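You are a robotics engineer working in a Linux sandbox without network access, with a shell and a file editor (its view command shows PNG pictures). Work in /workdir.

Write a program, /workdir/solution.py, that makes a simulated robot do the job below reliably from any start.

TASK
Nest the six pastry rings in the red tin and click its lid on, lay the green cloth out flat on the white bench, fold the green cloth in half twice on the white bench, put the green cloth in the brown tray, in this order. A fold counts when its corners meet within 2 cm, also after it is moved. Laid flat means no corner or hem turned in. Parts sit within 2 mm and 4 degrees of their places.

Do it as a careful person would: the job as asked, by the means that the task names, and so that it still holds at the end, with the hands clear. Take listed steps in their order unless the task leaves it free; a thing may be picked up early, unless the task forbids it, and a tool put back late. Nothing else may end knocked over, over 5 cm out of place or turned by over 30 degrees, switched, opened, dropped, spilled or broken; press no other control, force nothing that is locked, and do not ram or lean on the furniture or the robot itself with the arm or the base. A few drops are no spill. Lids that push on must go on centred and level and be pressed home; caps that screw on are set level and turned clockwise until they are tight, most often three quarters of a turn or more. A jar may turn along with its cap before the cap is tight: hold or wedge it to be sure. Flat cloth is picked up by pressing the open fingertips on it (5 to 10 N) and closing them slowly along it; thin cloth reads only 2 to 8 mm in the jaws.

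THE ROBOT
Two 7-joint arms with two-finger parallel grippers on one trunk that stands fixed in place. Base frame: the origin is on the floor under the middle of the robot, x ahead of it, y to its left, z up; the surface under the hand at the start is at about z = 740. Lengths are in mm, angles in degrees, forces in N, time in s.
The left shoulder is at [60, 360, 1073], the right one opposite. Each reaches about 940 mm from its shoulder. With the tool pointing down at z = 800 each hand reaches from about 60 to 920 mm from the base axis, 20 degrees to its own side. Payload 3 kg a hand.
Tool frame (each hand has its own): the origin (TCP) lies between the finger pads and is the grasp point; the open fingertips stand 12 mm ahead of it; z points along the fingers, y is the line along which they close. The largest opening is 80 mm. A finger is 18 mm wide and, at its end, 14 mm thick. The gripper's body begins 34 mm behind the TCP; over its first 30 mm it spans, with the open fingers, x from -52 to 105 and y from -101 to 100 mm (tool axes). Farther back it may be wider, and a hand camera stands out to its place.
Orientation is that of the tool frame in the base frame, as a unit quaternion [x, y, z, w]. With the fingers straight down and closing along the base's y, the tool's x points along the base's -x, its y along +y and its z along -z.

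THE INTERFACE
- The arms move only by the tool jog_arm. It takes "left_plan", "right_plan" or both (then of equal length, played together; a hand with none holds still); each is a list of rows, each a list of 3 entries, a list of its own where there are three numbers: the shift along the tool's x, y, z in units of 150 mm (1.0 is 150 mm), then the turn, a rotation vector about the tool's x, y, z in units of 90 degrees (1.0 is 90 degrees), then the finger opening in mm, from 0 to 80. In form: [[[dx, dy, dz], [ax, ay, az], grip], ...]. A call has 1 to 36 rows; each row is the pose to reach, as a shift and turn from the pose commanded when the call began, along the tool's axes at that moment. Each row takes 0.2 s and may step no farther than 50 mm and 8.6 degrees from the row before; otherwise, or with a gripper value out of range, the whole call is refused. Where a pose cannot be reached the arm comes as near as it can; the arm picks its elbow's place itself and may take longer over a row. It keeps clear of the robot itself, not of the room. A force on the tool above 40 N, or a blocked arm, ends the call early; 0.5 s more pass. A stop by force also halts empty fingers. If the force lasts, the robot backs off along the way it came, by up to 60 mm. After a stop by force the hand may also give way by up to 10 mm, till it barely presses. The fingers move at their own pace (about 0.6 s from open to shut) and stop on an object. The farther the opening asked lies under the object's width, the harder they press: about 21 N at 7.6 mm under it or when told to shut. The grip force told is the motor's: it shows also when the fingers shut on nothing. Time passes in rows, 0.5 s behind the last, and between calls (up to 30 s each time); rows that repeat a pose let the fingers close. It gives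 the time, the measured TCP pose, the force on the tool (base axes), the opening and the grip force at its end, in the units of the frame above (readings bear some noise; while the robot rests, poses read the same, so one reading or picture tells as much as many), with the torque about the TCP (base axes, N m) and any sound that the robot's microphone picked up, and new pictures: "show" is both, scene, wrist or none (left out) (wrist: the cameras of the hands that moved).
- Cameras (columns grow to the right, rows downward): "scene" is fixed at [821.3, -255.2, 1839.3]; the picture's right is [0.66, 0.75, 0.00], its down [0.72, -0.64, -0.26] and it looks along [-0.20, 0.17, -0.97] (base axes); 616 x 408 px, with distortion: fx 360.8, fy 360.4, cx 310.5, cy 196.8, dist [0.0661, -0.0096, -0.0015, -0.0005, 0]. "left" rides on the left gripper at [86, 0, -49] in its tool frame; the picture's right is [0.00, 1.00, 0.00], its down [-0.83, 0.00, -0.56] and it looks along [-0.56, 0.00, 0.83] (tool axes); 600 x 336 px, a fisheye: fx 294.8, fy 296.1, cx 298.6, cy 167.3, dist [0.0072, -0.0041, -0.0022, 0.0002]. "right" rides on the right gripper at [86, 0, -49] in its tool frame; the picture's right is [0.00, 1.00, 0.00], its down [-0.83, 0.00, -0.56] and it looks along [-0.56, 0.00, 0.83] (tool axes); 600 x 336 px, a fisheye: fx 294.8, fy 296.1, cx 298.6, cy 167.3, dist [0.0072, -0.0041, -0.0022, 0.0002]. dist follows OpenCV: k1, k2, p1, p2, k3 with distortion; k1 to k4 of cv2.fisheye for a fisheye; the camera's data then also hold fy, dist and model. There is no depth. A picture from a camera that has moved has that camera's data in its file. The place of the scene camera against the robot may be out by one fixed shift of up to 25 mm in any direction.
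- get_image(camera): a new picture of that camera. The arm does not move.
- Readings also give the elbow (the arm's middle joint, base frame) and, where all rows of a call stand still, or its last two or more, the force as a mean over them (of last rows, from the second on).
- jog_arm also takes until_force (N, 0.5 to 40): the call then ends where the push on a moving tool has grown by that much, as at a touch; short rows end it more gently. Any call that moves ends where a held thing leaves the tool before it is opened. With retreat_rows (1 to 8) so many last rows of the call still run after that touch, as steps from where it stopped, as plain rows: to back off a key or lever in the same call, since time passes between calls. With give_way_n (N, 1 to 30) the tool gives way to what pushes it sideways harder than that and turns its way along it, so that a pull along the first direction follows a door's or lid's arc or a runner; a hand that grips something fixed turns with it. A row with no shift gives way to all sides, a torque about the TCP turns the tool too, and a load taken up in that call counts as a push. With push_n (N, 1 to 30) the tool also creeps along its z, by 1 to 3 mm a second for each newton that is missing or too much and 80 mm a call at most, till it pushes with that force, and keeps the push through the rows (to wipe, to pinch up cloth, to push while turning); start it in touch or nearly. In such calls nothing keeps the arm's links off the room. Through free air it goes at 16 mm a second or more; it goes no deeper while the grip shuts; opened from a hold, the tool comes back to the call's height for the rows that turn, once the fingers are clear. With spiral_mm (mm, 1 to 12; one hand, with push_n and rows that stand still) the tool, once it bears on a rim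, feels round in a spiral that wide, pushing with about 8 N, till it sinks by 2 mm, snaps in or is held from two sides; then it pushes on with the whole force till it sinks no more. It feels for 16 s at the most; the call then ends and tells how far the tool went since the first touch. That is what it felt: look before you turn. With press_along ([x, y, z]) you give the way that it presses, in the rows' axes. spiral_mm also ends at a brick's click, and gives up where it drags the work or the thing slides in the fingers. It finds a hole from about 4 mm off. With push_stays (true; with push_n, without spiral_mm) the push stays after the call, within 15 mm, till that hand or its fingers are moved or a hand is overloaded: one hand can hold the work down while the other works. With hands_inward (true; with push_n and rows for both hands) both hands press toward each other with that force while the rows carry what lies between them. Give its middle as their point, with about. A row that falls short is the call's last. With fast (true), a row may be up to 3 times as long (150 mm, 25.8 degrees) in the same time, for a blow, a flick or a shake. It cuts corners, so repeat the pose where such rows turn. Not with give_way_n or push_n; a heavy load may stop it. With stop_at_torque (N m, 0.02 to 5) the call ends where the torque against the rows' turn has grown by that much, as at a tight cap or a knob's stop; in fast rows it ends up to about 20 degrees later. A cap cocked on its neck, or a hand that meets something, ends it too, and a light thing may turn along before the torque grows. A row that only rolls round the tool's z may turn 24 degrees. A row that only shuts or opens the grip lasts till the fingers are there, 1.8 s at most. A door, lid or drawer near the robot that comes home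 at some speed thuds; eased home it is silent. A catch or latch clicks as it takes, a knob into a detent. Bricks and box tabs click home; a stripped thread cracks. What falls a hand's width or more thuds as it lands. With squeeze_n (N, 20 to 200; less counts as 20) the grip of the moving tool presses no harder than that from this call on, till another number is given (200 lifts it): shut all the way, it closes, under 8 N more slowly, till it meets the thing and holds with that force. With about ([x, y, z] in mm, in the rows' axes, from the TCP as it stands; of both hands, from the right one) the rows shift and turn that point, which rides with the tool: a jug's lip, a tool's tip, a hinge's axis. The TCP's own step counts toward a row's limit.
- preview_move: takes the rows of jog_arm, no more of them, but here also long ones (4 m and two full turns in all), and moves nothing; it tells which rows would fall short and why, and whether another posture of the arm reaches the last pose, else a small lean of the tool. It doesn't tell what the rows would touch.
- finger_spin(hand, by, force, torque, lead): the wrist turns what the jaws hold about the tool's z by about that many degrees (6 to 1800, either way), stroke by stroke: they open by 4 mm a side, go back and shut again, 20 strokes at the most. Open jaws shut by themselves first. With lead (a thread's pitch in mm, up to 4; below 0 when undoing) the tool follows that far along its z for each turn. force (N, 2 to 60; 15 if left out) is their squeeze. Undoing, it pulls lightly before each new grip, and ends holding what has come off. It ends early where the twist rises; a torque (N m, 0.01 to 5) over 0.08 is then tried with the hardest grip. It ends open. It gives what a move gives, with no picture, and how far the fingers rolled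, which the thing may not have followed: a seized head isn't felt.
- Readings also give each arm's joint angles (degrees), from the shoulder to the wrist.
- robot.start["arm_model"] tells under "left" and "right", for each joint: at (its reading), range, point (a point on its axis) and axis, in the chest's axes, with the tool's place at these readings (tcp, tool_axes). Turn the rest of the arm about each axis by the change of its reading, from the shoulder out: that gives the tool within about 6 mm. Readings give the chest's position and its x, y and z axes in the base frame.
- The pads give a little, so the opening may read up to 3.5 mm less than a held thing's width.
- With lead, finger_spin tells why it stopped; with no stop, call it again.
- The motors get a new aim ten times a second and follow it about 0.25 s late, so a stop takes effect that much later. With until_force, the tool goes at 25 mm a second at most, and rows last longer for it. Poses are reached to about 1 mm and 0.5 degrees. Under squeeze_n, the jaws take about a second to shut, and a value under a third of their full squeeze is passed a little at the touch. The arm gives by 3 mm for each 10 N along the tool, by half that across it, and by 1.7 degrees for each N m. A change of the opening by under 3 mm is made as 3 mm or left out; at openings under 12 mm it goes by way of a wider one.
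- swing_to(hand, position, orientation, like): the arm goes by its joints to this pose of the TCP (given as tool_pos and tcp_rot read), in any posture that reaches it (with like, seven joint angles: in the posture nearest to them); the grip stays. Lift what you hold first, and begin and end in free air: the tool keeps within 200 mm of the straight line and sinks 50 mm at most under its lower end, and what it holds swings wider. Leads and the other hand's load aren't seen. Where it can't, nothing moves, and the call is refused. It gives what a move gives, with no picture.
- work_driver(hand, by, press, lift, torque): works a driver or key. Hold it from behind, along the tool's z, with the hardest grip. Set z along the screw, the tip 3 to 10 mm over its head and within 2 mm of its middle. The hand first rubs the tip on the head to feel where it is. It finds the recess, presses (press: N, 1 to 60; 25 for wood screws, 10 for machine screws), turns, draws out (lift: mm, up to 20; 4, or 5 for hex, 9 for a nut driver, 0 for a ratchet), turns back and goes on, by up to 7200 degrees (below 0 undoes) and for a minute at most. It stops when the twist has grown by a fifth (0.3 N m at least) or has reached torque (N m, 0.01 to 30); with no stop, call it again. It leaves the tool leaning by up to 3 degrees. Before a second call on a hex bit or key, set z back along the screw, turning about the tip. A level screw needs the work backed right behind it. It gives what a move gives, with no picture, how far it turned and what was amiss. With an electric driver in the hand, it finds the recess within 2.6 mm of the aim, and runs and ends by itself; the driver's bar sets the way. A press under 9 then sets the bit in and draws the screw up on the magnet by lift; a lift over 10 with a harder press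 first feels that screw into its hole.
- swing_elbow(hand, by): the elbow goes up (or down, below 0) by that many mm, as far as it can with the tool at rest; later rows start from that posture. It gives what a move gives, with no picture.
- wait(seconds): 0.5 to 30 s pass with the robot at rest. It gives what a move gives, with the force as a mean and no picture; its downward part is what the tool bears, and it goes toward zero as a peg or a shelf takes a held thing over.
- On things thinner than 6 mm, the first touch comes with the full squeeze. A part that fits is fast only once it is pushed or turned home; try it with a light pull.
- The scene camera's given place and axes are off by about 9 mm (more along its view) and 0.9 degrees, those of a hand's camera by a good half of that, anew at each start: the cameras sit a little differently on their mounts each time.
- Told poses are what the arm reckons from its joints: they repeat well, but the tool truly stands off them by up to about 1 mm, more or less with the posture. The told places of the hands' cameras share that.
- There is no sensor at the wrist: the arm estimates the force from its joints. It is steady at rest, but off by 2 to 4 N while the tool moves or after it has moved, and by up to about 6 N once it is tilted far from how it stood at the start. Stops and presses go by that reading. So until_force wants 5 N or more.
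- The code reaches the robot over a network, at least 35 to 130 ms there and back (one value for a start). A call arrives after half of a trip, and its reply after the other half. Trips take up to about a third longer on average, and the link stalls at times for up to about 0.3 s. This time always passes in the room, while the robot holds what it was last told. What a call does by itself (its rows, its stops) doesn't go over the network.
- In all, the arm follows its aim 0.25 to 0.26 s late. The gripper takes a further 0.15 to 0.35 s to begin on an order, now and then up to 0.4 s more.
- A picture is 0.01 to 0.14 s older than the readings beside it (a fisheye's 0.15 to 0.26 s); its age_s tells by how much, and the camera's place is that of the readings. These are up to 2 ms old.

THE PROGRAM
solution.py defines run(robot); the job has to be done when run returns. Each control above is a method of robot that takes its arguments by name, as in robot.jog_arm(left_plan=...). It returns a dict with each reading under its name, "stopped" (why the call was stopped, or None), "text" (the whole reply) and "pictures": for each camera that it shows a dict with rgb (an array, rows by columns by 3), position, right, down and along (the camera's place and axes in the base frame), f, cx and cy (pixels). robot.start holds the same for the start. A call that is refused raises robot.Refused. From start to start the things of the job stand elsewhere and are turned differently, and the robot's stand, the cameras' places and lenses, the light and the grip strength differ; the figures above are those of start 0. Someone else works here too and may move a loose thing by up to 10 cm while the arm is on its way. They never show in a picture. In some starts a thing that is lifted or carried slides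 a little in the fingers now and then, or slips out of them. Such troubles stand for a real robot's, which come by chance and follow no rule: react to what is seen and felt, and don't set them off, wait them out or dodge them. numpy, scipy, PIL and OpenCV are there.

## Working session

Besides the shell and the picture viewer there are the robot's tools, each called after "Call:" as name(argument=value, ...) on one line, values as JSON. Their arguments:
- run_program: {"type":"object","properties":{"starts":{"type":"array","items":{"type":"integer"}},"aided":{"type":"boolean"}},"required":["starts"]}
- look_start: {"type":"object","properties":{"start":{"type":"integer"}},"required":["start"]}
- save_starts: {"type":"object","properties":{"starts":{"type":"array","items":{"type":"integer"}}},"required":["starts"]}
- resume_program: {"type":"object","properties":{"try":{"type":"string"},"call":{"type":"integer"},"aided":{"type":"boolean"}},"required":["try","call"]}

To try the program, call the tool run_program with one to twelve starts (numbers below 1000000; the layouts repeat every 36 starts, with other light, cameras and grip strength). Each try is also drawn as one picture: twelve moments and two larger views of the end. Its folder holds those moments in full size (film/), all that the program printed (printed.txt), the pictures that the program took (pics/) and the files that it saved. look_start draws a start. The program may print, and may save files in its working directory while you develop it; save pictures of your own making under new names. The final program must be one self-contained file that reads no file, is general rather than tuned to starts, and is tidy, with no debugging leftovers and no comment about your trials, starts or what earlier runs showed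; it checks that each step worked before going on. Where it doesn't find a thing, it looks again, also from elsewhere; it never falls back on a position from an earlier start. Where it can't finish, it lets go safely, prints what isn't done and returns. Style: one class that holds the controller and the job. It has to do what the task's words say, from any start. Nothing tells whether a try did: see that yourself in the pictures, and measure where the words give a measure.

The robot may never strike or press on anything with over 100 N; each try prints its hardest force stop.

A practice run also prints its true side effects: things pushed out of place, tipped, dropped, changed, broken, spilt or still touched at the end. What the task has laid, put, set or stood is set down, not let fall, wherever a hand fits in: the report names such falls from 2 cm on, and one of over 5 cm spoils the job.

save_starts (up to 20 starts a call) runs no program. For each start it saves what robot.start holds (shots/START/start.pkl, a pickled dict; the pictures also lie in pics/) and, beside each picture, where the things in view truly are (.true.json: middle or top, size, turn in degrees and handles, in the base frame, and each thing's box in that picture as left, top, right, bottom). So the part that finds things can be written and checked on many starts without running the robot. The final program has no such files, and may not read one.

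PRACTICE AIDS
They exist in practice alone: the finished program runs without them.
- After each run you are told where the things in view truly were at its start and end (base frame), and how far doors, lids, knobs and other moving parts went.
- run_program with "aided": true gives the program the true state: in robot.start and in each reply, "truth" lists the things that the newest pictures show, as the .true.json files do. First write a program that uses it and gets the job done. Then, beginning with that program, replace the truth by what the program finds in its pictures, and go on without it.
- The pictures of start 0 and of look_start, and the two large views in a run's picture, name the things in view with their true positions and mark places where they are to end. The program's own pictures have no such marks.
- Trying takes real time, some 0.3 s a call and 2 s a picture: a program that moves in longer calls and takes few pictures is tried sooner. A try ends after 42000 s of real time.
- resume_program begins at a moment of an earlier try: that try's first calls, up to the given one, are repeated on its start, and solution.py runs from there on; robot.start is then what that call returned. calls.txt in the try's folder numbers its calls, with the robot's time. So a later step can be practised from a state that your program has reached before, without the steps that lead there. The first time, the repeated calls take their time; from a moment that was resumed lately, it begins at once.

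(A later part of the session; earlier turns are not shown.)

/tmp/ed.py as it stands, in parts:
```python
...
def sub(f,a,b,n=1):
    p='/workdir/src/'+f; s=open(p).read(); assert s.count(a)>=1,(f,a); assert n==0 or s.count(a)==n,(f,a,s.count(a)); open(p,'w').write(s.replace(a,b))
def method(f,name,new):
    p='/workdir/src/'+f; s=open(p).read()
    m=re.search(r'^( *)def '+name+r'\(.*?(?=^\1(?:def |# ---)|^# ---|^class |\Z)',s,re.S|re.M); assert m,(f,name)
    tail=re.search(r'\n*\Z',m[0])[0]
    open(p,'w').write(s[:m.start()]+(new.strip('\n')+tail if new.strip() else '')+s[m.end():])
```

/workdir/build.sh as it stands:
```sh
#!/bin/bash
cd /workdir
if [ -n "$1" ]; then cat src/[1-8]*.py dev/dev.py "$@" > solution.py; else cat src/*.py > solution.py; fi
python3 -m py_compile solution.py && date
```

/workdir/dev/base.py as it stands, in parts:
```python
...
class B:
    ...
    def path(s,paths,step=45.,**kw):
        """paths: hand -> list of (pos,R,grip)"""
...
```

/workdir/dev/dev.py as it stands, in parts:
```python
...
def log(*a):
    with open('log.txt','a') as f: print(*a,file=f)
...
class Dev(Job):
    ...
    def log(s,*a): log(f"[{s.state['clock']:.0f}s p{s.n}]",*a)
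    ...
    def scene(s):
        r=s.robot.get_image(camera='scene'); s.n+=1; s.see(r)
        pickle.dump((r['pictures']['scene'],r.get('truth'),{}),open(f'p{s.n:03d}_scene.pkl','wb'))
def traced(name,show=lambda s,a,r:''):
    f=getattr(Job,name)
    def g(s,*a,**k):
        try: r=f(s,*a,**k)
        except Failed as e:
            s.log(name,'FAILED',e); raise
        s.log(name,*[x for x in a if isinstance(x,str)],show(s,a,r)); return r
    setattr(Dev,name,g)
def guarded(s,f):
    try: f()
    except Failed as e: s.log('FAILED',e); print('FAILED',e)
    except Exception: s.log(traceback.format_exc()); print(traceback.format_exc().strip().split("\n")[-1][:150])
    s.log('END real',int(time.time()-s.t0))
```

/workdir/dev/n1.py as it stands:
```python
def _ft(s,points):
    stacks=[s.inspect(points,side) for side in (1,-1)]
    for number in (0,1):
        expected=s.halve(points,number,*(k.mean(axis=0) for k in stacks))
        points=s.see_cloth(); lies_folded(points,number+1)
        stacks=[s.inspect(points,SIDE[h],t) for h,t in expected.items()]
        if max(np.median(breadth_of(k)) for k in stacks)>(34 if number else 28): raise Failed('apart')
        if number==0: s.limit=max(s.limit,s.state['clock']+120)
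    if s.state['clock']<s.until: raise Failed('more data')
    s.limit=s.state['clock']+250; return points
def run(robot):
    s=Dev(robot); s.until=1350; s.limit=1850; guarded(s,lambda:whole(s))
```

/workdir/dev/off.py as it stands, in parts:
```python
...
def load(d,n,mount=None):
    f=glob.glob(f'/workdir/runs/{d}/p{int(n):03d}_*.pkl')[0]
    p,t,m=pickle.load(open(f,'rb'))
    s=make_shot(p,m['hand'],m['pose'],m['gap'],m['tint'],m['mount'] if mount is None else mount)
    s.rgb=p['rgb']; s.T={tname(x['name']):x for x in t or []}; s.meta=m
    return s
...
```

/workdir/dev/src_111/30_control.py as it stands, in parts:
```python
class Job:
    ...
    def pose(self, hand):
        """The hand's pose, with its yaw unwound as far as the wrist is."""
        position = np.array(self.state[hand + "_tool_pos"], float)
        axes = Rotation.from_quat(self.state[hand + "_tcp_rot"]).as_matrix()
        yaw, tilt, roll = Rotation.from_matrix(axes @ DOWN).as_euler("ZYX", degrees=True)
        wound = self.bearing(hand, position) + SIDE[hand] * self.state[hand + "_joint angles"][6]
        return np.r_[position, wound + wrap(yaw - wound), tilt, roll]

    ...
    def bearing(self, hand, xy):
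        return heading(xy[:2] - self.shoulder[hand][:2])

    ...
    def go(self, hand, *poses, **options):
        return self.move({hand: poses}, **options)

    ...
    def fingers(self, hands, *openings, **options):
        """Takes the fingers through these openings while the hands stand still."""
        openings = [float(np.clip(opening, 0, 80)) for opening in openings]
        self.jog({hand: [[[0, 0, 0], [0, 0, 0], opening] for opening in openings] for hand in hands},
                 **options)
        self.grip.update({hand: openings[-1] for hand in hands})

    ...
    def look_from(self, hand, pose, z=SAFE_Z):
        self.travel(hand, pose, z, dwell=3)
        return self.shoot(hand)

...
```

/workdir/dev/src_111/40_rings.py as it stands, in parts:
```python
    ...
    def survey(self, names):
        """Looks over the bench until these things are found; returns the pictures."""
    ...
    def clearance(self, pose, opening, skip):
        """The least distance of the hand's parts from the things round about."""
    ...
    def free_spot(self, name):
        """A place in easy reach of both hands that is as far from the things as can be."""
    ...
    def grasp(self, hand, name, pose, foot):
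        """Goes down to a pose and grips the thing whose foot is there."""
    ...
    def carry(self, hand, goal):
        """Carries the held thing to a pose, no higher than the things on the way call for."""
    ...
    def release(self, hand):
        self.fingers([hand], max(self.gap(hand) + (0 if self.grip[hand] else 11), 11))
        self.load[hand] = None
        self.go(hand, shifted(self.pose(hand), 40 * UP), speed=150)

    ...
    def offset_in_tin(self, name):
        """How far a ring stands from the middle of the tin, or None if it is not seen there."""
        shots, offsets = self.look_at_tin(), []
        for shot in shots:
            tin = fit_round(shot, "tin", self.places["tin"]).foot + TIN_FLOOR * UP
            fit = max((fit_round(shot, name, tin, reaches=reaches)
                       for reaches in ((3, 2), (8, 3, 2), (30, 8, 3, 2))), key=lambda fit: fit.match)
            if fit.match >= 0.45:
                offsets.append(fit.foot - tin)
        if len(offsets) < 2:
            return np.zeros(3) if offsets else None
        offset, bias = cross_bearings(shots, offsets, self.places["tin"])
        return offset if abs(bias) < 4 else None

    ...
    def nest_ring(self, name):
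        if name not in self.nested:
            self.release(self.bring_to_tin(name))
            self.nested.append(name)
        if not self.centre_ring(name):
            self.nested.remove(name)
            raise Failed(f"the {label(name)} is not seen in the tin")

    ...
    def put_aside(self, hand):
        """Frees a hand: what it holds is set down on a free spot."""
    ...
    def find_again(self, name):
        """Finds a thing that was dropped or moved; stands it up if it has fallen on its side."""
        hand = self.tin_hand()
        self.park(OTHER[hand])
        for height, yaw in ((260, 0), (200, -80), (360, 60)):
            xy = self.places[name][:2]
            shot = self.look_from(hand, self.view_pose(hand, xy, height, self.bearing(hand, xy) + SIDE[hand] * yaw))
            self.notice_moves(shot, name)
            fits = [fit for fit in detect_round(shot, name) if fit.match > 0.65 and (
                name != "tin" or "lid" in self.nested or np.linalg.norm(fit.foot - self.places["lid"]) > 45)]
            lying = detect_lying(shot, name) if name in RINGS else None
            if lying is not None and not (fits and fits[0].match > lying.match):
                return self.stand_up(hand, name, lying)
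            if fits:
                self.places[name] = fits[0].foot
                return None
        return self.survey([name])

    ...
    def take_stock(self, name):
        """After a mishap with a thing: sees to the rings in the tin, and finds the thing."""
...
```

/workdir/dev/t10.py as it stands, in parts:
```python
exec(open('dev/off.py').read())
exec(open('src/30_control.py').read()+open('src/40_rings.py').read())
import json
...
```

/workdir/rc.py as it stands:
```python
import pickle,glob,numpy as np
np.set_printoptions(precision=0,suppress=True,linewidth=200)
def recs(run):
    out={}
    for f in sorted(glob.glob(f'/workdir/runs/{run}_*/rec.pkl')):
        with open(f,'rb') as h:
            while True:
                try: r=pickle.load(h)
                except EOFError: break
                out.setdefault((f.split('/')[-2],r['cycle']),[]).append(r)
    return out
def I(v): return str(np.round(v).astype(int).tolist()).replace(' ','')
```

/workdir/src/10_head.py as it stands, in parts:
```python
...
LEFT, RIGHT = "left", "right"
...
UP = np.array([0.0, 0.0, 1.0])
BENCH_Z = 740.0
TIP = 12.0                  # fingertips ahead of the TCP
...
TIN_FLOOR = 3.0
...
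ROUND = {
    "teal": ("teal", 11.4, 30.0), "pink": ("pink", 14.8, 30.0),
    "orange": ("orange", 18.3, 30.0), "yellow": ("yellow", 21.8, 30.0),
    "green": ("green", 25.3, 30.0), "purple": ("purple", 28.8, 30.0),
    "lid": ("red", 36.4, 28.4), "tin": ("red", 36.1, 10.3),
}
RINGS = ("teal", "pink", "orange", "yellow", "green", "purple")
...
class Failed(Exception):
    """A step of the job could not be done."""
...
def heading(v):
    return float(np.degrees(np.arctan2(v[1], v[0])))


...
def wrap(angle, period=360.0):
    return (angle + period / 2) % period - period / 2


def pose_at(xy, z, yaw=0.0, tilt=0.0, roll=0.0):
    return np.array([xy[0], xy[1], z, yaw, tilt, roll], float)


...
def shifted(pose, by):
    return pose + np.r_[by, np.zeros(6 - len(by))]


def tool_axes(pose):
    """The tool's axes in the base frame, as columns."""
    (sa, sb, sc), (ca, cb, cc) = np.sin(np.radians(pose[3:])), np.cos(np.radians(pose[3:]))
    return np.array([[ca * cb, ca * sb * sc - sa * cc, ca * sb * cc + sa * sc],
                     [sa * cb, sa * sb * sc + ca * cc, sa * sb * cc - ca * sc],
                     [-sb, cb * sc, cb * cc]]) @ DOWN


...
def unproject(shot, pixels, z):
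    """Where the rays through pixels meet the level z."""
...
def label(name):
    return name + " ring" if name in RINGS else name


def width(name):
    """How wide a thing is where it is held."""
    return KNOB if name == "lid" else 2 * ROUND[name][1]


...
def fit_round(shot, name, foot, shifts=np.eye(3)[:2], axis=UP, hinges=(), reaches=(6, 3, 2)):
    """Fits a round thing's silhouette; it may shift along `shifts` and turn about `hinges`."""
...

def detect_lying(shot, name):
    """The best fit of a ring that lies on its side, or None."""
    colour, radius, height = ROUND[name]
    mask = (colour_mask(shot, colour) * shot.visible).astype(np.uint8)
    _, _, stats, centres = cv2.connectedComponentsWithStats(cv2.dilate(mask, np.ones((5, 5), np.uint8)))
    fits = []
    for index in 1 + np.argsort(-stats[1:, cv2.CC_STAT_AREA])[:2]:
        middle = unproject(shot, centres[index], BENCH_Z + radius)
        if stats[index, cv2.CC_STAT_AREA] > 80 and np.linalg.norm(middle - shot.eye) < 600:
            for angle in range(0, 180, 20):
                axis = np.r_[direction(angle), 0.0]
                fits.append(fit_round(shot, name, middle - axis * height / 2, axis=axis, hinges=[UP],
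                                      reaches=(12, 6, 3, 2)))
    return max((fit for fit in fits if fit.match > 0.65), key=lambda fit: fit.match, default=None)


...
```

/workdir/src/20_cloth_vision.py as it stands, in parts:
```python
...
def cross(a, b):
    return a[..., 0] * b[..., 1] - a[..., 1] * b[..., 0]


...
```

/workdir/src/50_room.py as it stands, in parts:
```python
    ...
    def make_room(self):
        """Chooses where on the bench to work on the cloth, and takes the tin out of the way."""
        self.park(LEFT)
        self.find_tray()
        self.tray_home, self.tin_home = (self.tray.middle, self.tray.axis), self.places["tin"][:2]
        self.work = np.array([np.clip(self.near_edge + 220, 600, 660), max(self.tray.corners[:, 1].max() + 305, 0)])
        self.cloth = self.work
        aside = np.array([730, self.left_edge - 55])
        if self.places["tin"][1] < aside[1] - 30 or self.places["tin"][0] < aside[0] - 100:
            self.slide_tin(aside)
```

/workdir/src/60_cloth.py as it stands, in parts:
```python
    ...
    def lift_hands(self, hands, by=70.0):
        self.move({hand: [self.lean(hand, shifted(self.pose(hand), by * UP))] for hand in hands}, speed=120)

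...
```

```bash
cd /workdir; python3 fr.py 106 107 2>&1 | cut -c1-240; for d in runs/107_start*; do echo -n "${d##*start}: "; grep -E "variant|MARK fold|fold_over FAILED" $d/log.txt | awk '{ if ($4=="variant") printf "v%s/%s ",$5,$6; else if ($3=="MARK") printf "ok; "; else printf "X; "}'; echo; done; cat > /tmp/b.py <<'E'
import sys; sys.path.insert(0,'/workdir')
from rc import *
for k,rs in recs(sys.argv[1]).items():
    g=lambda kind:[r for r in rs if r['kind']==kind and r.get('number')==0]
    if not g('released') : continue
    p=g('pinched')[0]; r=g('released')[0]; f=g('follow')[-1]; irs=g('ironed')
    if len(irs)<2: continue
    H=np.array([r['poses'][h][:2] for h in ('left','right')]); P=np.array([p['poses'][h][:2] for h in ('left','right')])
    B=lambda r:np.array([r['true']['L'],r['true']['l']]); T=lambda r:np.array([r['true']['T'],r['true']['t']])
    print(k[0][-3:],k[1],'flap',I((P-T(p)[:,:2])[:,1]),'base-hand',I((B(r)[:,:2]-H)[:,1]),'tip-hand',I((T(r)[:,:2]-H)[:,1]),'z',I(T(r)[:,2]-740),'last look->rel',I((B(r)-B(f))[:,1]),'iron',I((B(irs[1])-B(r))[:,1]),'x',I((T(r)-B(r))[:,0]),'gaps',p['gaps'])
E
python3 /tmp/b.py 112
```

```text
t27 seen-true taken x [ -1  +2] y [ -3  -2] z [+10  +3] flap [+72 +77] base x [ +0  +2] y [ +4  -1] len [ -3  -2] skew [ +6  +4] drag [ +0  -1] => x [ +2  -9] y [-11  -2]
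106 seen-true taken x [ -3 +11] y [ +3  -6] z [ +1 +16] flap [+79 +71] base x [ -4  +1] y [ -0  +1] len [ +0 -14] skew [-23  -9] drag [ -4  +2] => x [ +1  -8] y [ -5  -8]
t76 seen-true taken x [ +1  +2] y [ -2  -1] z [ +1  +2] flap [+82 +86] base x [ -2  +2] y [ +7  -6] len [-12  +2] skew [ +8 -16] drag [ +3  -3] => x [ +0 -14] y [ -5 -11]
t78 seen-true taken x [-16  +3] y [-16  -0] z [+13  +8] flap [+37 +56] base x [ -4  +5] y [ -5  +9] len [-18  -7] skew [+47 +54] drag [ +7  -5] => x [ -7  -6] y [-27  -9]
t79 seen-true taken x [ -6  +2] y [ -5  +1] z [+10  +3] flap [+76 +87] base x [ -8  +0] y [ -2  -1] len [ -8  +2] skew [+16 +20] drag [ +0  -2] => x [ -4 -14] y [-18  -6]
t90 seen-true taken x [ -1  -1] y [ -5  +0] z [+15  +5] flap [+79 +88] base x [ -4  -3] y [ -1  -3] len [ -3 -12] skew [+10  +1] drag [ +2  +0] => x [-14 -14] y [-17  -5]
t90 seen-true taken x [ -1  -4] y [ +3  -1] z [ +1  +6] flap [+78 +76] base x [ -2  +3] y [ -2  +5] len [ +0 -15] skew [-14 +11] drag [ -4  +5] => x [ +5  -5] y [-11  -8]
t92 seen-true taken x [ +4  +1] y [ +0  +4] z [ +5 +15] flap [+86 +90] base x [ -0 +15] y [ -5 +11] len [ -8 -17] skew [+22 +31] drag [ -1  -5] => x [ +8  +6] y [-14  +9]
t92 seen-true taken x [ +0  +2] y [ -2  +2] z [ +6  +6] flap [+74 +77] base x [ -5  +8] y [ +4 +16] len [-12 -12] skew [-16  -5] drag [ -1  -3] => x [ +3  +3] y [ -5 +13]
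t95 seen-true taken x [ -2  +2] y [-10  -1] z [ +1  +4] flap [+76 +85] base x [ -6  +3] y [ -7  +5] len [-14  -6] skew [+14 +17] drag [ -5  +7] => x [ -3 -10] y [-33  -8]
t27 seen-l [ +3  -0] seen-t [+12  +2] held-l [-72 -21] flaps [+75 +75] base-L [ -3  +7] drag [ +3  -2] => T [ -5 -13  +0] t [+16  +7  -1] l [+17  +5 +12]
106 seen-l [ -0  +5] seen-t [ +8 +13] held-l [-74 -23] flaps [+74 +76] base-L [-13  +8] drag [ +1 +11] => T [ -5 -11  -2] t [-18  -7  -2] l [ -9  -5  +2]
t76 seen-l [ -1  +3] seen-t [+13 +14] held-l [-85 -24] flaps [+84 +86] base-L [ -3  +3] drag [ +1  +2] => T [ -4  -8  +2] t [ -4 -12  +2] l [ +4  +7 +12]
t78 seen-l [ +9  +9] seen-t [+15 +18] held-l [-78  -1] flaps [+87 +80] base-L [ -5  +1] drag [ +6  -2] => T [-10 -27  +0] t [-15 -20  +1] l [-11  -5  +4]
t79 seen-l [ -0  +0] seen-t [+14  +6] held-l [-86 -20] flaps [+86 +85] base-L [ -9  -2] drag [-14 -66] => T [+49 +85 -45] t [-11 +105 -50] l [-73 +35 -34]
t90 seen-l [ -3  +2] seen-t [+11  +7] held-l [-58 -23] flaps [+55 +55] base-L [-11  +1] drag [ +3  +0] => T [-17 -15  -2] t [-16  -6  +3] l [-14  +1 +16]
t90 seen-l [ +2  +5] seen-t [ +7 +13] held-l [-84 -19] flaps [+86 +85] base-L [ -0  +3] drag [ +1  -1] => T [ +1 -14  +4] t [ +2  -3  +1] l [+13  -2 +16]
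t92 seen-l [+14 +17] seen-t [ +8  +8] held-l [-73  -1] flaps [+87 +82] base-L [ +7  +4] drag [-25  -5] => T [ +1 -15  +4] t [ -1  +2  +6] l [+27 -26 +54]
t92 seen-l [+14 +14] seen-t [+11  +1] held-l [-60 -13] flaps [+74 +75] base-L [ -2  +3] drag [ +6  +3] => T [ -4  -9  +2] t [ +2  +2  +5] l [+25  -9 +19]
t95 seen-l [ -1  +4] seen-t [ +9 +12] held-l [-86 -22] flaps [+85 +86] base-L [ -5  -0] drag [ +2 +31] => T [-19 -23  +6] t [-14  -7 +11] l [+12 -30 +35]
106: v0/48.0 ok; v1/48.0 ok; v0/35.0 X; 
72: v0/48.0 X; 
76: v0/52.5 ok; v1/52.5 ok; 
77: v0/35.0 X; v0/52.5 X; 
78: v0/35.0 ok; v1/52.5 ok; 
79: v0/52.5 ok; v1/52.5 ok; 
84: v0/48.0 X; 
87: v0/52.5 X; v0/48.0 X; 
90: v0/52.5 ok; v1/35.0 ok; v0/48.0 ok; v1/52.5 ok; 
92: v0/52.5 ok; v1/52.5 ok; v0/48.0 ok; v1/48.0 ok; 
95: v0/52.5 ok; v1/52.5 ok; 
96: v0/35.0 X; 
110 2 flap [27,17] base-hand [109,103] tip-hand [-32,-22] z [7,10] last look->rel [10,1] iron [-7,-12] x [-7,-2] gaps [2.9, 3.2]
125 1 flap [19,17] base-hand [105,104] tip-hand [-38,-22] z [4,9] last look->rel [0,-2] iron [-11,-6] x [1,-1] gaps [10.1, 2.7]
125 2 flap [17,24] base-hand [104,98] tip-hand [-22,-37] z [2,5] last look->rel [1,-2] iron [-13,-7] x [-16,-8] gaps [3.8, 3.4]
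130 1 flap [11,23] base-hand [106,102] tip-hand [-24,-32] z [18,4] last look->rel [0,0] iron [-12,-8] x [0,-23] gaps [3.2, 4.0]
133 2 flap [14,22] base-hand [102,97] tip-hand [-24,-25] z [16,5] last look->rel [0,0] iron [-7,-7] x [-22,-22] gaps [3.1, 3.4]
134 1 flap [20,24] base-hand [98,102] tip-hand [-24,-40] z [21,6] last look->rel [1,-2] iron [-10,-10] x [-16,-23] gaps [2.4, 9.4]
134 2 flap [17,17] base-hand [95,106] tip-hand [-17,-19] z [26,13] last look->rel [1,1] iron [-7,-11] x [2,-14] gaps [2.4, 2.8]
134 3 flap [12,19] base-hand [105,88] tip-hand [-32,-3] z [26,30] last look->rel [2,-1] iron [-9,-7] x [-13,-15] gaps [3.8, 2.8]
136 1 flap [24,19] base-hand [100,104] tip-hand [-26,-32] z [21,16] last look->rel [0,0] iron [-5,-10] x [-6,-17] gaps [2.5, 3.0]
136 2 flap [14,27] base-hand [101,96] tip-hand [-12,-34] z [14,5] last look->rel [2,0] iron [-10,-10] x [6,-3] gaps [2.9, 3.1]
138 1 flap [15,17] base-hand [105,110] tip-hand [-20,-28] z [8,18] last look->rel [-1,4] iron [-11,-7] x [27,18] gaps [2.7, 3.8]
138 2 flap [28,30] base-hand [91,102] tip-hand [-25,-37] z [3,5] last look->rel [0,0] iron [-12,-4] x [-18,-10] gaps [9.7, 3.8]
138 3 flap [22,31] base-hand [91,110] tip-hand [-28,-41] z [3,6] last look->rel [0,7] iron [-12,-6] x [-9,-4] gaps [10.6, 4.1]
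139 1 flap [17,31] base-hand [93,107] tip-hand [-14,-33] z [7,6] last look->rel [0,3] iron [-10,-6] x [-21,-10] gaps [2.7, 3.1]
139 2 flap [26,13] base-hand [104,103] tip-hand [-33,-20] z [9,4] last look->rel [0,0] iron [-11,-11] x [-7,-13] gaps [2.7, 2.4]
141 1 flap [27,22] base-hand [107,105] tip-hand [-29,-29] z [16,11] last look->rel [1,0] iron [-11,-11] x [-3,-10] gaps [2.9, 2.8]
141 2 flap [17,20] base-hand [98,104] tip-hand [-12,-28] z [20,22] last look->rel [6,0] iron [-8,-10] x [-15,-17] gaps [2.9, 8.4]
143 2 flap [15,23] base-hand [102,107] tip-hand [-32,-20] z [8,18] last look->rel [0,8] iron [-12,-6] x [5,-8] gaps [3.5, 3.9]
```

```bash
cd /workdir; grep -n -A2 "^PAGE_TURNS" dev/src_107/10_head.py dev/src_111/10_head.py; grep -n "CURLS" dev/src_111/10_head.py; cat dev/k0.py; grep -E "ends|pinch left|released|ironed" runs/107_start76/log.txt | tail -16 | cut -c1-220; cat dev/m0.py dev/m1.py
```

```text
dev/src_107/10_head.py:49:PAGE_TURNS = (((((175, 246), (165, 150)), 80), (((108, 118), (48, 58)), 45), (((14, 24),), 45), (((0, 14),), 0)),
dev/src_107/10_head.py-50-              ((((163, 34), (96, 72), (38, 44)), 45), (((6, 24),), 45), (((0, 20),), 0)))
dev/src_107/10_head.py-51-SCOOP_PIN = (28.0, 30.0)    # where the folded cloth is pinned, from its far side and from its right side
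--
dev/src_111/10_head.py:51:PAGE_TURNS = (((((175, 246), (165, 150)), 80), (((108, 118), (48, 58)), 45), (((14, 24),), 45), (((0, 14),), 0)),
dev/src_111/10_head.py-52-              ((((163, 34), (96, 72), (38, 44)), 45), (((6, 24),), 45), (((0, 20),), 0)))
dev/src_111/10_head.py-53-SCOOP_PIN = (28.0, 30.0)    # where the folded cloth is pinned, from its far side and from its right side
47:CURLS = (12.0, 3.0)         # for each fold, what the cloth's curl below the fingers adds when it is ironed open
import os
def rings_state(s):
    t=s.T.get('tin'); 
    return ' '.join(f"{n[:2]}{np.linalg.norm(np.array(s.T[n]['centre'][:2])-t['centre'][:2]):.1f}" for n in s.nested if n in s.T) if t else ''
traced('offset_in_tin',lambda s,a,r:f"{r} true {rings_state(s)}")
for _n in ('nest_ring','close_tin','take_stock','find_again','aim','grasp'): traced(_n)
after('fill_tin',lambda s,a,r:(s.scene(),mark(s,'tin',rings_state(s))))
def probe(s,xy,yaw=-90,f=10):
    s.grip[LEFT]=0.; p=s.pinch_pose(LEFT,xy,yaw,-8); s.travel(LEFT,raised(p,PRESS_Z+26),z=PRESS_Z+26)
    s.go(LEFT,raised(p,PRESS_Z+9),speed=60); s.go(LEFT,raised(p,PRESS_Z-4),speed=10,until_force=5)
    s.fingers([LEFT],*[0]*7,push_n=f); r=(round(s.pose(LEFT)[2]-PRESS_Z,1),round(F(s,LEFT)[2])); s.lift_hands([LEFT],22); return r
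def inspect(s,points):
    tips=side_corners(points,90.,1); line=heading(tips[LEFT]-tips[RIGHT])
    corner_views(s,'f2',LEFT,tips[LEFT],line-135,[(0,25,815,10),(0,-12,800,85),(0,10,805,-10)])
    o=oc(s); u,v=direction(line-90),-direction(line); uv=o[:,:2]@np.array([u,v]).T; lo=uv.min(axis=0)
    if np.ptp(uv,axis=0).max()>45 or lo@np.array([u,v])[:,0]<s.near_edge+3: return
    at=lambda a,b:(lo+[a,b])@np.array([u,v])
    r=[probe(s,at(a,b),line-180) for a,b in ((44,39),(8,39),(-4,39),(44,13),(44,1))]
    s.log('PROBES',str(r).replace(' ',''),I(uv-lo)); s.grip[LEFT]=40.; s.lift_hands([LEFT],60); mark(s,'probed',named(s))
def attempts(s,variants):
    global RIDGE,RIDGE_OPENING
    s.fill_tin(); s.make_room(); k=list(os.urandom(2))
    while s.state['clock']<s.limit-330:
        points=s.spread(); s.limit+=200; k=[k[0]+1,k[1]+1]
        for n in (0,1):
            RIDGE,RIDGE_OPENING=variants[k[n]%len(variants)]; mark(s,'variant',n,RIDGE,RIDGE_OPENING)
            try: s.fold_over(points,n)
            except Failed: s.put_down(); break
            points=s.see_cloth(); lies_folded(points,n+1)
            o=oc(s)
            if n==0 and np.sort(np.linalg.norm(o[:,None]-o,axis=2),axis=1)[:,1].max()>45: break
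        else: inspect(s,points)
        s.limit-=200
[1244s p93]   ends [395.3  76.5] [743.8  80.8] gaps 3.3 4.4 L[396,72,14] T-L[3,-262,135] l[742,88,8] t-l[7,-269,119] nn 295 top 165
[1248s p96]   ends [394.4  78.5] [743.9  81.9] gaps 3.3 4.4 L[396,72,14] T-L[-13,-157,48] l[742,88,8] t-l[-7,-163,33] nn 166 top 78
[1250s p99]   ends [394.3  78.6] [743.8  82. ] gaps 3.3 4.4 L[396,72,14] T-L[-14,-119,13] l[742,88,8] t-l[-6,-128,-1] nn 128 top 45
[1278s p100]   ironed L[395,76,11] T-L[2,-59,28] l[743,87,7] t-l[-12,-69,12] nn 71 top 39
[1292s p101]   ironed L[391,75,5] T-L[0,-5,4] l[747,85,6] t-l[-14,-11,7] nn 19 top 13
[1312s p107]   ends [745.8  88. ] [ 748.9 -163.8] gaps 74.0 74.0 L[391,75,5] T-L[0,-5,4] l[747,85,6] t-l[-14,-11,7] nn 19 top 13
[1323s p107] pinch left [662.   61.4 755.9 -87.9  -8.    0.4] Fz 9 gap 4.4 right [ 663.2 -143.3  755.4   91.7   -8.2   -0.7] Fz 10 gap 4.1
[1327s p109]   ends [382.7  75.2] [ 384.7 -168.9] gaps 4.4 4.1 L[386,72,5] T[-2,-6,4] t[138,-3,19] l[162,0,10] all 164 top 67
[1329s p111]   ends [382.9  76. ] [ 385.  -168.1] gaps 4.4 4.1 L[386,73,6] T[-2,-7,3] t[103,-5,6] l[129,0,6] all 131 top 51
[1353s p112]   ironed L[386,74,4] T[-4,-8,4] t[23,-14,23] l[58,-3,12] all 63 top 37
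[1367s p113]   ironed L[387,75,4] T[-4,-8,2] t[-4,-12,2] l[4,7,12] all 23 top 23
[1395s p120] pinch left [425.9  40.4 757.3 -93.3  -7.8  -0.3] Fz 9 gap 0.0
[1401s p120] pinch left [390.3  42.6 757.5 -93.4  -7.9   0.3] Fz 9 gap 0.0
[1407s p120] pinch left [377.9  42.9 757.2 -93.8  -8.    0.3] Fz 9 gap 0.0
[1414s p120] pinch left [427.8  66.2 756.6 -93.3  -8.    0.1] Fz 9 gap 0.0
[1420s p120] pinch left [428.3  78.6 754.5 -93.3  -8.3   0.2] Fz 10 gap 0.0
def press(s,poses,slide=None,f=10):
    s.grip.update(dict.fromkeys(poses,0.))
    for h in sorted(poses,key=lambda h:SIDE[h]*s.pose(h)[1]): s.travel(h,raised(poses[h],PRESS_Z+48),z=PRESS_Z+48)
    if slide is None: s.touch_down(poses)
    else:
        s.move({h:[raised(p,PRESS_Z+15)] for h,p in poses.items()},speed=80,dwell=1)
        s.move({h:[shifted(raised(p,PRESS_Z+z),k*slide[h]) for z,k in ((11,.2),(7,.6),(4,1),(-4,1))] for h,p in poses.items()},speed=10,until_force=6)
    s.fingers(list(poses),*[0]*7,push_n=f)
    z=[round(s.pose(h)[2]-PRESS_Z,1) for h in poses]; n=named(s); s.lift_hands(list(poses),45); mark(s,'pressed',*z,n,'\n    ->',named(s))
def crease_poses(s,p,n,forward=8,inside=30):
    line,way=(90.,-1) if n else (180.,1)
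    a,b=side_corners(p,line,way),side_corners(p,line,-way); on=unit(sum(b[h]-a[h] for h in HANDS)); line+=wrap(heading(way*on)+90-line)
    f=SimpleNamespace(line=line,onward=on,tilts={LEFT:-8,RIGHT:0 if n==0 else -8})
    return s.hem_poses(f,a,forward,inside),on
def fold1_state(robot):
    s=resumed(robot,27); s.loud=1; s.limit=9999; s.names=dict(T=1,L=2,t=0,l=3); return s
def above(s,poses):
    s.grip.update(dict.fromkeys(poses,0.))
    for h in sorted(poses,key=lambda h:SIDE[h]*s.pose(h)[1]): s.travel(h,raised(poses[h],PRESS_Z+48),z=PRESS_Z+48)
def profile(s,tag,dx=85):
    o=oc(s); L=o[s.names['L']]; s.grip[LEFT]=80.
    p=pose_at(L[:2]+[dx,8],800,-90,-10); n=s.look_from(LEFT,p,z=815).n
    s.go(LEFT,raised(s.pose(LEFT),820)); mark(s,'PROFILE',tag,n,named(s))
def unset(s,opening,by,inside=22):
    o=oc(s); l=o[s.names['l']]; s.grip[LEFT]=opening
    p=pose_at(l[:2]+[50,-inside],PRESS_Z,-90,-8); s.travel(LEFT,raised(p,PRESS_Z+48),z=PRESS_Z+48); s.touch_down({LEFT:p})
    pins={LEFT:direction(0)}; s.rub({LEFT:opening-by},pins); n=s.shoot(LEFT).n; g=s.gap(LEFT); s.rub({LEFT:opening},pins); s.lift_hands([LEFT],45)
    mark(s,'unset',opening,by,n,g,named(s))
def run(robot):
    s=fold1_state(robot)
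    def f():
        unset(s,78.,14); unset(s,53.,7); unset(s,53.,16); profile(s,'end')
    guarded(s,f)
```

```bash
cd /workdir; cp -r src dev/src_112; cat > solution.py <<'E'
def run(robot):
    print(robot.start["clock"])
E
```

```text
(no output)
```

Call:
run_program(starts=[116], aided=true)

```text
start 116: the program ran to its end; ended at 0 s after 0 calls; force stops 0; side effects: none; picture: runs/113_start116/film.png
truly, at the start (base frame, mm): red tin middle [446.0, 350.0, 750.0], turned -89.0 degrees; purple pastry ring middle [483.0, 218.0, 755.0], turned -175.0 degrees; green pastry ring middle [335.0, 204.0, 755.0], turned -122.0 degrees; yellow pastry ring middle [364.0, 282.0, 755.0], turned -171.0 degrees; orange pastry ring middle [395.0, 98.0, 755.0], turned 82.0 degrees; pink pastry ring middle [564.0, -20.0, 755.0], turned 43.0 degrees; teal pastry ring middle [269.0, -36.0, 755.0], turned 161.0 degrees; red tin lid middle [586.0, 233.0, 764.0], turned -155.0 degrees; green cloth middle [456.0, -120.0, 761.0], its own corners [[361.0, -23.0, 741.0], [478.0, -52.0, 741.0], [509.0, -163.0, 788.0], [399.0, -263.0, 747.0]], 26% lying open; white bench top [560.0, -110.0, 740.0], turned -90.0 degrees; shift tray top [420.0, -510.0, 744.0], turned -90.0 degrees; brown tray middle [420.0, -510.0, 755.0], turned -90.0 degrees
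truly, at the end (base frame, mm): red tin middle [446.0, 350.0, 750.0], turned -89.0 degrees; purple pastry ring middle [483.0, 218.0, 755.0], turned -175.0 degrees; green pastry ring middle [335.0, 204.0, 755.0], turned -122.0 degrees; yellow pastry ring middle [364.0, 282.0, 755.0], turned -171.0 degrees; orange pastry ring middle [395.0, 98.0, 755.0], turned 82.0 degrees; pink pastry ring middle [564.0, -20.0, 755.0], turned 43.0 degrees; teal pastry ring middle [269.0, -36.0, 755.0], turned 161.0 degrees; red tin lid middle [586.0, 233.0, 764.0], turned -155.0 degrees; green cloth middle [456.0, -120.0, 761.0], its own corners [[361.0, -23.0, 741.0], [478.0, -52.0, 741.0], [509.0, -163.0, 788.0], [399.0, -263.0, 747.0]], 26% lying open; white bench top [560.0, -110.0, 740.0], turned -90.0 degrees; shift tray top [420.0, -510.0, 744.0], turned -90.0 degrees; brown tray middle [420.0, -510.0, 755.0], turned -90.0 degrees
0.0
```

```bash
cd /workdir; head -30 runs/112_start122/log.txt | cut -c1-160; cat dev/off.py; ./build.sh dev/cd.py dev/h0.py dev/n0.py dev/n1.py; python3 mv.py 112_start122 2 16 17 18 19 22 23
```

```text
[79s p15]   ! stopped in row 15 (left hand): the held thing left the tool; the commanded pose is now the measured one
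[79s p15] nest_ring FAILED the teal ring slipped
[91s p19] nest_ring teal 
[111s p21] nest_ring FAILED the pink ring did not go into its seat
[136s p26] find_again pink 
[149s p28] nest_ring FAILED the pink ring did not go into its seat
[174s p33] find_again pink 
[190s p35] nest_ring FAILED the pink ring did not go into its seat
[215s p40] find_again pink 
[230s p42] nest_ring FAILED the pink ring did not go into its seat
[255s p47] find_again pink 
[273s p50] nest_ring FAILED the pink ring did not go into its seat
[300s p55] find_again pink 
[315s p57] nest_ring FAILED the pink ring did not go into its seat
[328s p59] MARK end [[-77,79,2],[0,0,1],[-28,-102,21],[-156,-151,1]] at [692. -61.] nn 139 all 243 top 73
[328s p60] END real 530
import pickle,glob,sys,os
exec(open('/workdir/src/10_head.py').read())
for _f in sorted(glob.glob('/workdir/src/2*.py')): exec(open(_f).read())
sys.path.insert(0,'/workdir')
from mont import mont
np.set_printoptions(precision=2, suppress=True, linewidth=200)
def tname(n): return n.replace(' pastry ring','').replace('red tin lid','lid').replace('red tin','tin').replace('green cloth','cloth')
def load(d,n,mount=None):
    f=glob.glob(f'/workdir/runs/{d}/p{int(n):03d}_*.pkl')[0]
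    p,t,m=pickle.load(open(f,'rb'))
    s=make_shot(p,m['hand'],m['pose'],m['gap'],m['tint'],m['mount'] if mount is None else mount)
    s.rgb=p['rgb']; s.T={tname(x['name']):x for x in t or []}; s.meta=m
    return s
def big(s,k=3): return cv2.resize(cv2.cvtColor(s.rgb,cv2.COLOR_RGB2BGR),None,fx=k,fy=k,interpolation=cv2.INTER_CUBIC)
def dots(im,px,c,k=3,r=2):
    for p in np.reshape(px,(-1,2)): cv2.circle(im,tuple(int(round(v)) for v in (p+.5)*k-.5),r,c,-1)
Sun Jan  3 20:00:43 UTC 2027
```

View /workdir/view/a.png

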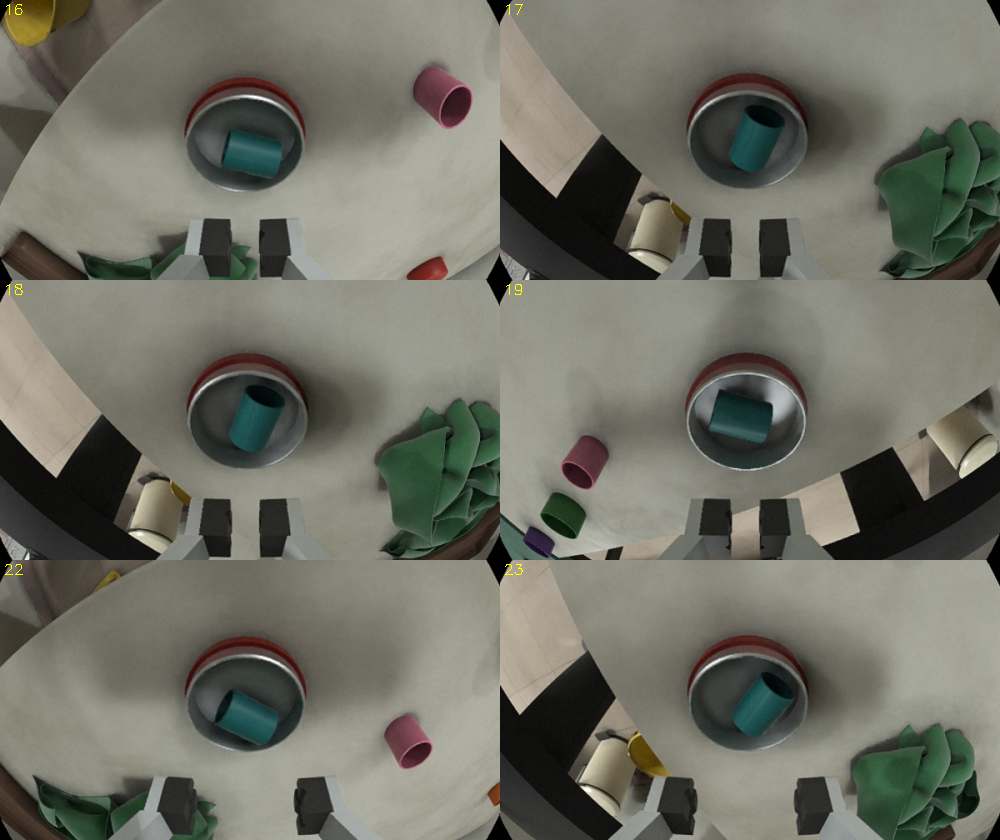

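```bash
cd /workdir; sed -n 338,392p src/10_head.py; cat > /tmp/c.py <<'E'
exec(open('/workdir/dev/off.py').read())
import time
def test(d,n,name):
    s=load(d,n); tin=fit_round(s,'tin',np.r_[s.T['tin']['centre'][:2],BENCH_Z]).foot+TIN_FLOOR*UP
    fit=max((fit_round(s,name,tin,reaches=r) for r in ((3,2),(8,3,2),(30,8,3,2))),key=lambda f:f.match); t=time.time()
    l=detect_lying(s,name); return f"{fit.match:.2f}/{0 if l is None else l.match:.2f}"+('' if l is None else f" {l.foot+15*l.axis-s.T[name]['centre']}")
print([test('112_start122',n,'teal') for n in (16,17,18,19,22,23)])
for d in sorted(glob.glob('runs/112_start*')):
    d=d[5:]; out=[]
    for l in open(f'runs/{d}/log.txt'):
        w=l.split()
        if len(w)==4 and w[2]=='nest_ring': n=int(w[1][1:-1]); out+=[test(d,k,w[3]) for k in (n-1,n)]
    print(d,*out)
E
python3 /tmp/c.py; grep -n "79\.\|80\.\|81\." runs/112_start122/calls.txt | head -5; python3 -c "
exec(open('/workdir/dev/off.py').read())
print(load('112_start122',16).meta, load('112_start122',11).meta['mount'],load('112_start122',11).meta['hand'])"
```

```text
    total = np.cumsum(sample(colour_mask(shot, ROUND[name][0]), lines), axis=1)
    drop = (2 * total[:, 4:-4] - total[:, :-8] - total[:, 8:]) / 4
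    best = np.argmax(drop - 0.02 * np.abs(steps[4:-4]), axis=1)
    rows = np.arange(len(points))
    chroma = sample(shot.purity, lines)
    window = np.clip(best[:, None] + np.arange(-1, 9), 0, len(steps) - 2)
    fall = np.maximum(chroma[rows[:, None], window] - chroma[rows[:, None], window + 1], 0) ** 2
    shift = ((steps[window] + 0.25) * fall).sum(axis=1) / np.maximum(fall.sum(axis=1), 1e-6)
    found = pixels + shift[:, None] * normals
    good = seen & (drop[rows, best] > 0.5) & (fall.sum(axis=1) > 0.02) & (sample(shot.visible, found) > 0.9)
    return SimpleNamespace(points=points[good], normals=normals[good], pixels=found[good],
                           seen=int(seen.sum()))


def edge_errors(shot, edges, foot, turn=None):
    points = edges.points if turn is None else edges.points @ turn.T
    return ((project(shot, foot + points) - edges.pixels) * edges.normals).sum(axis=1) + shot.fringe


def fit_round(shot, name, foot, shifts=np.eye(3)[:2], axis=UP, hinges=(), reaches=(6, 3, 2)):
    """Fits a round thing's silhouette; it may shift along `shifts` and turn about `hinges`."""
    foot, count = np.array(foot, float), len(shifts)
    hinges = np.reshape(hinges, (-1, 3))
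    # The last unknown swells the silhouette: light and shade move a colour's edge a little.
    stiffness = np.r_[np.full(count + len(hinges), 0.03), 4.0 if count == 3 or name == "tin" else 0.8]

    def turn(x):
        return Rotation.from_rotvec(x[count:-1] @ hinges, degrees=True).as_matrix()

    def errors(x):
        return np.r_[edge_errors(shot, edges, foot + x[:count] @ shifts, turn(x)) + x[-1], stiffness * x]

    for reach in reaches:
        edges = find_edges(shot, name, foot, axis, reach)
        if len(edges.points) < 10:
            return SimpleNamespace(foot=foot, axis=axis, match=0.0, count=0)
        result = least_squares(errors, np.zeros(len(stiffness)), loss="soft_l1", f_scale=0.4, max_nfev=15)
        foot, axis = foot + result.x[:count] @ shifts, turn(result.x) @ axis
    pixel = np.linalg.norm(foot - shot.eye) / shot.focal[0]
    close = int((np.abs(result.fun[:len(edges.points)]) < max(1.1, 0.55 / pixel)).sum())
    match = close / max(edges.seen, 24) if abs(result.x[-1]) < 1.3 + 0.7 / pixel else 0.0
    return SimpleNamespace(foot=foot, axis=axis, match=match, count=close)


def detect_round(shot, name, z=BENCH_Z):
    """Fits of an upright round thing at the patches of its colour, the best first."""
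    colour, radius, height = ROUND[name]
    mask = colour_mask(shot, colour)
    patches = cv2.dilate((mask * shot.visible).astype(np.uint8), np.ones((3, 3), np.uint8))
    _, _, stats, centres = cv2.connectedComponentsWithStats(patches)
    span = np.linspace(-1, 1, 21) * (radius + 15)
    grid = np.stack(np.meshgrid(span, span, [0.0]), axis=-1).reshape(-1, 3)
    fits = []
    for index in 1 + np.argsort(-stats[1:, cv2.CC_STAT_AREA])[:5]:
        guess = np.r_[unproject(shot, centres[index], z + height / 2)[:2], z]
['0.19/0.95 [ 2.26 -1.39 -4.6 ]', '0.63/0.00', '0.51/0.00', '0.23/0.76 [-3.77  2.12 -4.6 ]', '0.00/0.00', '0.47/0.72 [-1.5  -2.29 -3.6 ]']
112_start110 0.88/0.00 0.88/0.00 0.66/0.00 0.89/0.00 0.75/0.00 0.84/0.00 0.78/0.00 0.89/0.00 0.85/0.00 0.61/0.00 0.87/0.00 0.83/0.00
112_start116 0.93/0.00 0.93/0.00 0.93/0.00 0.98/0.00 0.91/0.00 0.98/0.00 0.80/0.00 0.82/0.00 0.70/0.00 0.83/0.00 0.87/0.00 0.85/0.00
112_start122 0.51/0.00 0.23/0.76 [-3.77  2.12 -4.6 ]
112_start125 0.93/0.00 0.98/0.00 0.86/0.00 0.77/0.00 0.91/0.00 0.86/0.00 0.80/0.00 0.83/0.00 0.89/0.00 0.83/0.00 0.88/0.00 0.85/0.00
112_start130 0.93/0.00 0.93/0.00 0.72/0.00 0.95/0.00 0.95/0.00 0.89/0.00 0.78/0.00 0.80/0.00 0.63/0.00 0.50/0.00 0.87/0.00 0.85/0.00
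112_start133 0.93/0.00 0.83/0.00 1.00/0.00 0.78/0.00 0.97/0.00 0.82/0.00 0.97/0.00 0.84/0.00 0.83/0.00 0.75/0.00 0.85/0.00 0.88/0.00
112_start134 0.93/0.00 0.93/0.00 0.82/0.00 1.00/0.00 0.95/0.00 0.93/0.00 0.80/0.00 0.80/0.00 0.70/0.00 0.83/0.00 0.89/0.00 0.88/0.00
112_start136 0.88/0.00 0.93/0.00 0.93/0.00 0.77/0.00 0.89/0.00 0.89/0.00 0.80/0.79 [-124.94  -43.55    2.8 ] 0.44/0.00 0.74/0.00 0.45/0.00 0.87/0.00 0.53/0.00
112_start138 0.98/0.00 0.86/0.00 1.00/0.00 0.79/0.00 0.93/0.00 0.91/0.00 0.80/0.00 0.89/0.00 0.74/0.00 0.76/0.00 0.85/0.00 0.91/0.00
112_start139 0.95/0.00 0.95/0.00 0.64/0.00 0.84/0.00 0.95/0.00 0.95/0.00 0.80/0.00 0.82/0.00 0.70/0.00 0.78/0.00 0.91/0.00 0.89/0.00
112_start141 0.93/0.00 0.95/0.00 0.88/0.00 0.93/0.00 0.80/0.00 0.86/0.00 0.84/0.00 0.84/0.00 0.67/0.00 0.56/0.00 0.85/0.00 0.89/0.00
112_start143 0.98/0.00 0.98/0.00 0.98/0.00 1.00/0.00 0.98/0.00 0.98/0.00 0.80/0.00 0.83/0.00 0.78/0.00 0.89/0.00 0.87/0.00 0.90/0.00
40:40 79.6 s jog_arm
41:41 80.6 s jog_arm
107:107 179.7 s jog_arm
108:108 180.9 s jog_arm
177:177 279.3 s jog_arm
{'hand': 'left', 'pose': array([499.9 ,  85.4 , 824.2 , -32.05,  -0.02,   0.36]), 'gap': 11.1, 'tint': array([1.03, 1.02, 0.94], dtype=float32), 'mount': array([ 0.93,  1.04,  7.02,  0.46, -0.37, -0.16,  0.48])} [0. 0. 0. 0. 0. 0. 0.] right
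```

```bash
cd /workdir; cat dev/ed.py; cat > /tmp/e1.py <<'E'
exec(open('/workdir/dev/ed.py').read())
sub('10_head.py','''def detect_lying(shot, name):
    """The best fit of a ring that lies on its side, or None."""''','''def detect_lying(shot, name, tin):
    """The best fit of a ring that lies on its side, on the bench or in the tin at this place; or None."""''')
sub('10_head.py','''        middle = unproject(shot, centres[index], BENCH_Z + radius)
        if stats''','''        middle = unproject(shot, centres[index], BENCH_Z + TIN_FLOOR + 1.5 + radius)
        if np.linalg.norm((middle - tin)[:2]) > 30:
            middle = unproject(shot, centres[index], BENCH_Z + radius)
        if stats''')
sub('40_rings.py','''            if fit.match >= 0.45:
                offsets.append(fit.foot - tin)''','''            lying = detect_lying(shot, name, tin) if fit.match < 0.7 else None
            if lying is not None and lying.match > fit.match and np.linalg.norm(lying.foot - tin) < 45:
                return None
            if fit.match >= 0.45:
                offsets.append(fit.foot - tin)''')
sub('40_rings.py','detect_lying(shot, name) if name in RINGS','detect_lying(shot, name, self.places["tin"]) if name in RINGS')
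method('40_rings.py','stand_up','''    def roll_to_middle(self, hand, top):
        """From this pose on top of a ring that lies in the tin, rolls it to where the fingers have room beside it."""
        side = tool_axes(top)[:, 1]
        shift = ((self.places["tin"] - top[:3]) @ side) * side
        self.fingers([hand], 0)
        self.go(hand, shifted(top, 10 * UP - shift / 2), speed=150)
        self.go(hand, shifted(top, -5 * UP - shift / 2), speed=10, until_force=5)
        self.go(hand, shifted(self.pose(hand), 2 * shift), speed=12, dwell=3, push_n=5)
        self.go(hand, shifted(self.pose(hand), 8 * UP), speed=10)

    def stand_up(self, hand, name, fit):
        """Takes a ring that lies on its side and tips it onto its end."""
        radius, tin = ROUND[name][1], self.places["tin"]
        for _ in range(4):
            middle = fit.foot + 15 * fit.axis
            yaw = self.bearing(hand, middle) + wrap(heading(fit.axis) - self.bearing(hand, middle), 180)
            fit = detect_lying(self.look_from(hand, pose_at(middle, middle[2] + 75, yaw), z=830), name, tin)
            if fit is None:
                raise Failed(f"the {label(name)} has rolled away")
            middle, yaw = fit.foot + 15 * fit.axis, yaw + wrap(heading(fit.axis) - yaw, 180)
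            in_tin = np.linalg.norm((middle - tin)[:2]) < 30
            if not in_tin or abs(cross(fit.axis, tin - middle)) < 3:
                break
            self.roll_to_middle(hand, pose_at(middle, middle[2] + radius + TIP, yaw))
        self.places[name] = np.r_[middle[:2], BENCH_Z]
        self.grip[hand] = min(width(name) + (6 if in_tin else 12), 80.0)
        alongs = [np.clip((tin - middle) @ fit.axis, -9, 9)] if in_tin else (0, 6, -6, 12, -12, 17, -17)
        pick = max((pose_at(middle + along * fit.axis, max(middle[2] + 7 * in_tin, BENCH_Z + 16), yaw, -12)
                    for along in alongs), key=lambda pose: min(self.clearance(pose, self.grip[hand], (name,)), 2))
        self.go(hand, shifted(pick, 60 * UP), shifted(pick, (radius + 16) * UP), speed=150)
        self.grasp(hand, name, pick, middle)
        spot = self.free_spot(name)
        place = pose_at(spot, BENCH_Z + 18 + radius / 2, self.bearing(hand, spot), 47)
        self.carry(hand, shifted(place, 50 * UP))
        self.go(hand, shifted(place, -8 * UP), until_force=6)
        self.places[name] = spot
        self.release(hand)
''')
sub('50_room.py','''        self.work = np.array''','''        self.near_edge = min(self.near_edge, self.tray.corners[:, 0].min() - 35)     # the tray stands on the bench
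        self.work = np.array''')
E
python3 /tmp/e1.py; grep -n "def cross" -A4 src/20_cloth_vision.py
sed -i 's/l=detect_lying(s,name)/l=detect_lying(s,name,tin)/; /^for d in/,$d' /tmp/c.py; python3 /tmp/c.py
cat > dev/q1.py <<'E'
for _n in ('stand_up','roll_to_middle','grasp','offset_in_tin','take_stock'): traced(_n,lambda s,a,r:f"{r} {s.pose(LEFT)} teal {s.T['teal']['centre']} tin {s.T['tin']['centre']}")
def run(robot):
    s=Dev(robot); s.scene(); s.mount[LEFT]=np.array([0.93,1.04,7.02,0.46,-0.37,-0.16,0.48]); s.tint[LEFT]=np.array([1.03,1.02,.94],np.float32)
    s.grip[LEFT]=20.; s.lift_hands([LEFT],40); s.survey([n for n in ROUND if n!='teal']); s.places['teal']=s.places['tin'].copy()
    def f():
        for k in range(3):
            try: s.take_stock('teal'); s.nest_ring('teal'); break
            except Failed: s.put_aside(LEFT)
    guarded(s,f)
E
./build.sh dev/cd.py dev/h0.py dev/n0.py dev/q1.py
```

```text
import re
def sub(f,a,b,n=1):
    p='/workdir/src/'+f; s=open(p).read(); assert s.count(a)>=1,(f,a); assert n==0 or s.count(a)==n,(f,a,s.count(a)); open(p,'w').write(s.replace(a,b))
def method(f,name,new):
    p='/workdir/src/'+f; s=open(p).read()
    m=re.search(r'^( *)def '+name+r'\(.*?(?=^\1(?:def |# ---)|^# ---|^class |\Z)',s,re.S|re.M); assert m,(f,name)
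    tail=re.search(r'\n*\Z',m[0])[0]
    open(p,'w').write(s[:m.start()]+(new.strip('\n')+tail if new.strip() else '')+s[m.end():])
32:def cross(a, b):
33-    return a[..., 0] * b[..., 1] - a[..., 1] * b[..., 0]
34-
35-
36-def area(points):
--
191:def crossing_edges(points):
192-    """The long edges of a cloth that lies folded along its diagonal.
193-
194-    Each runs from one of two peaks, past the notch between them, to the farther end of the fold.
195-    """
['0.19/0.90 [-0.87  0.39 -0.1 ]', '0.63/0.00', '0.51/0.00', '0.23/0.70 [-1.35  0.39 -0.1 ]', '0.00/0.00', '0.47/0.71 [-0.75  1.05  0.9 ]']
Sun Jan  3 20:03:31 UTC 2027
```

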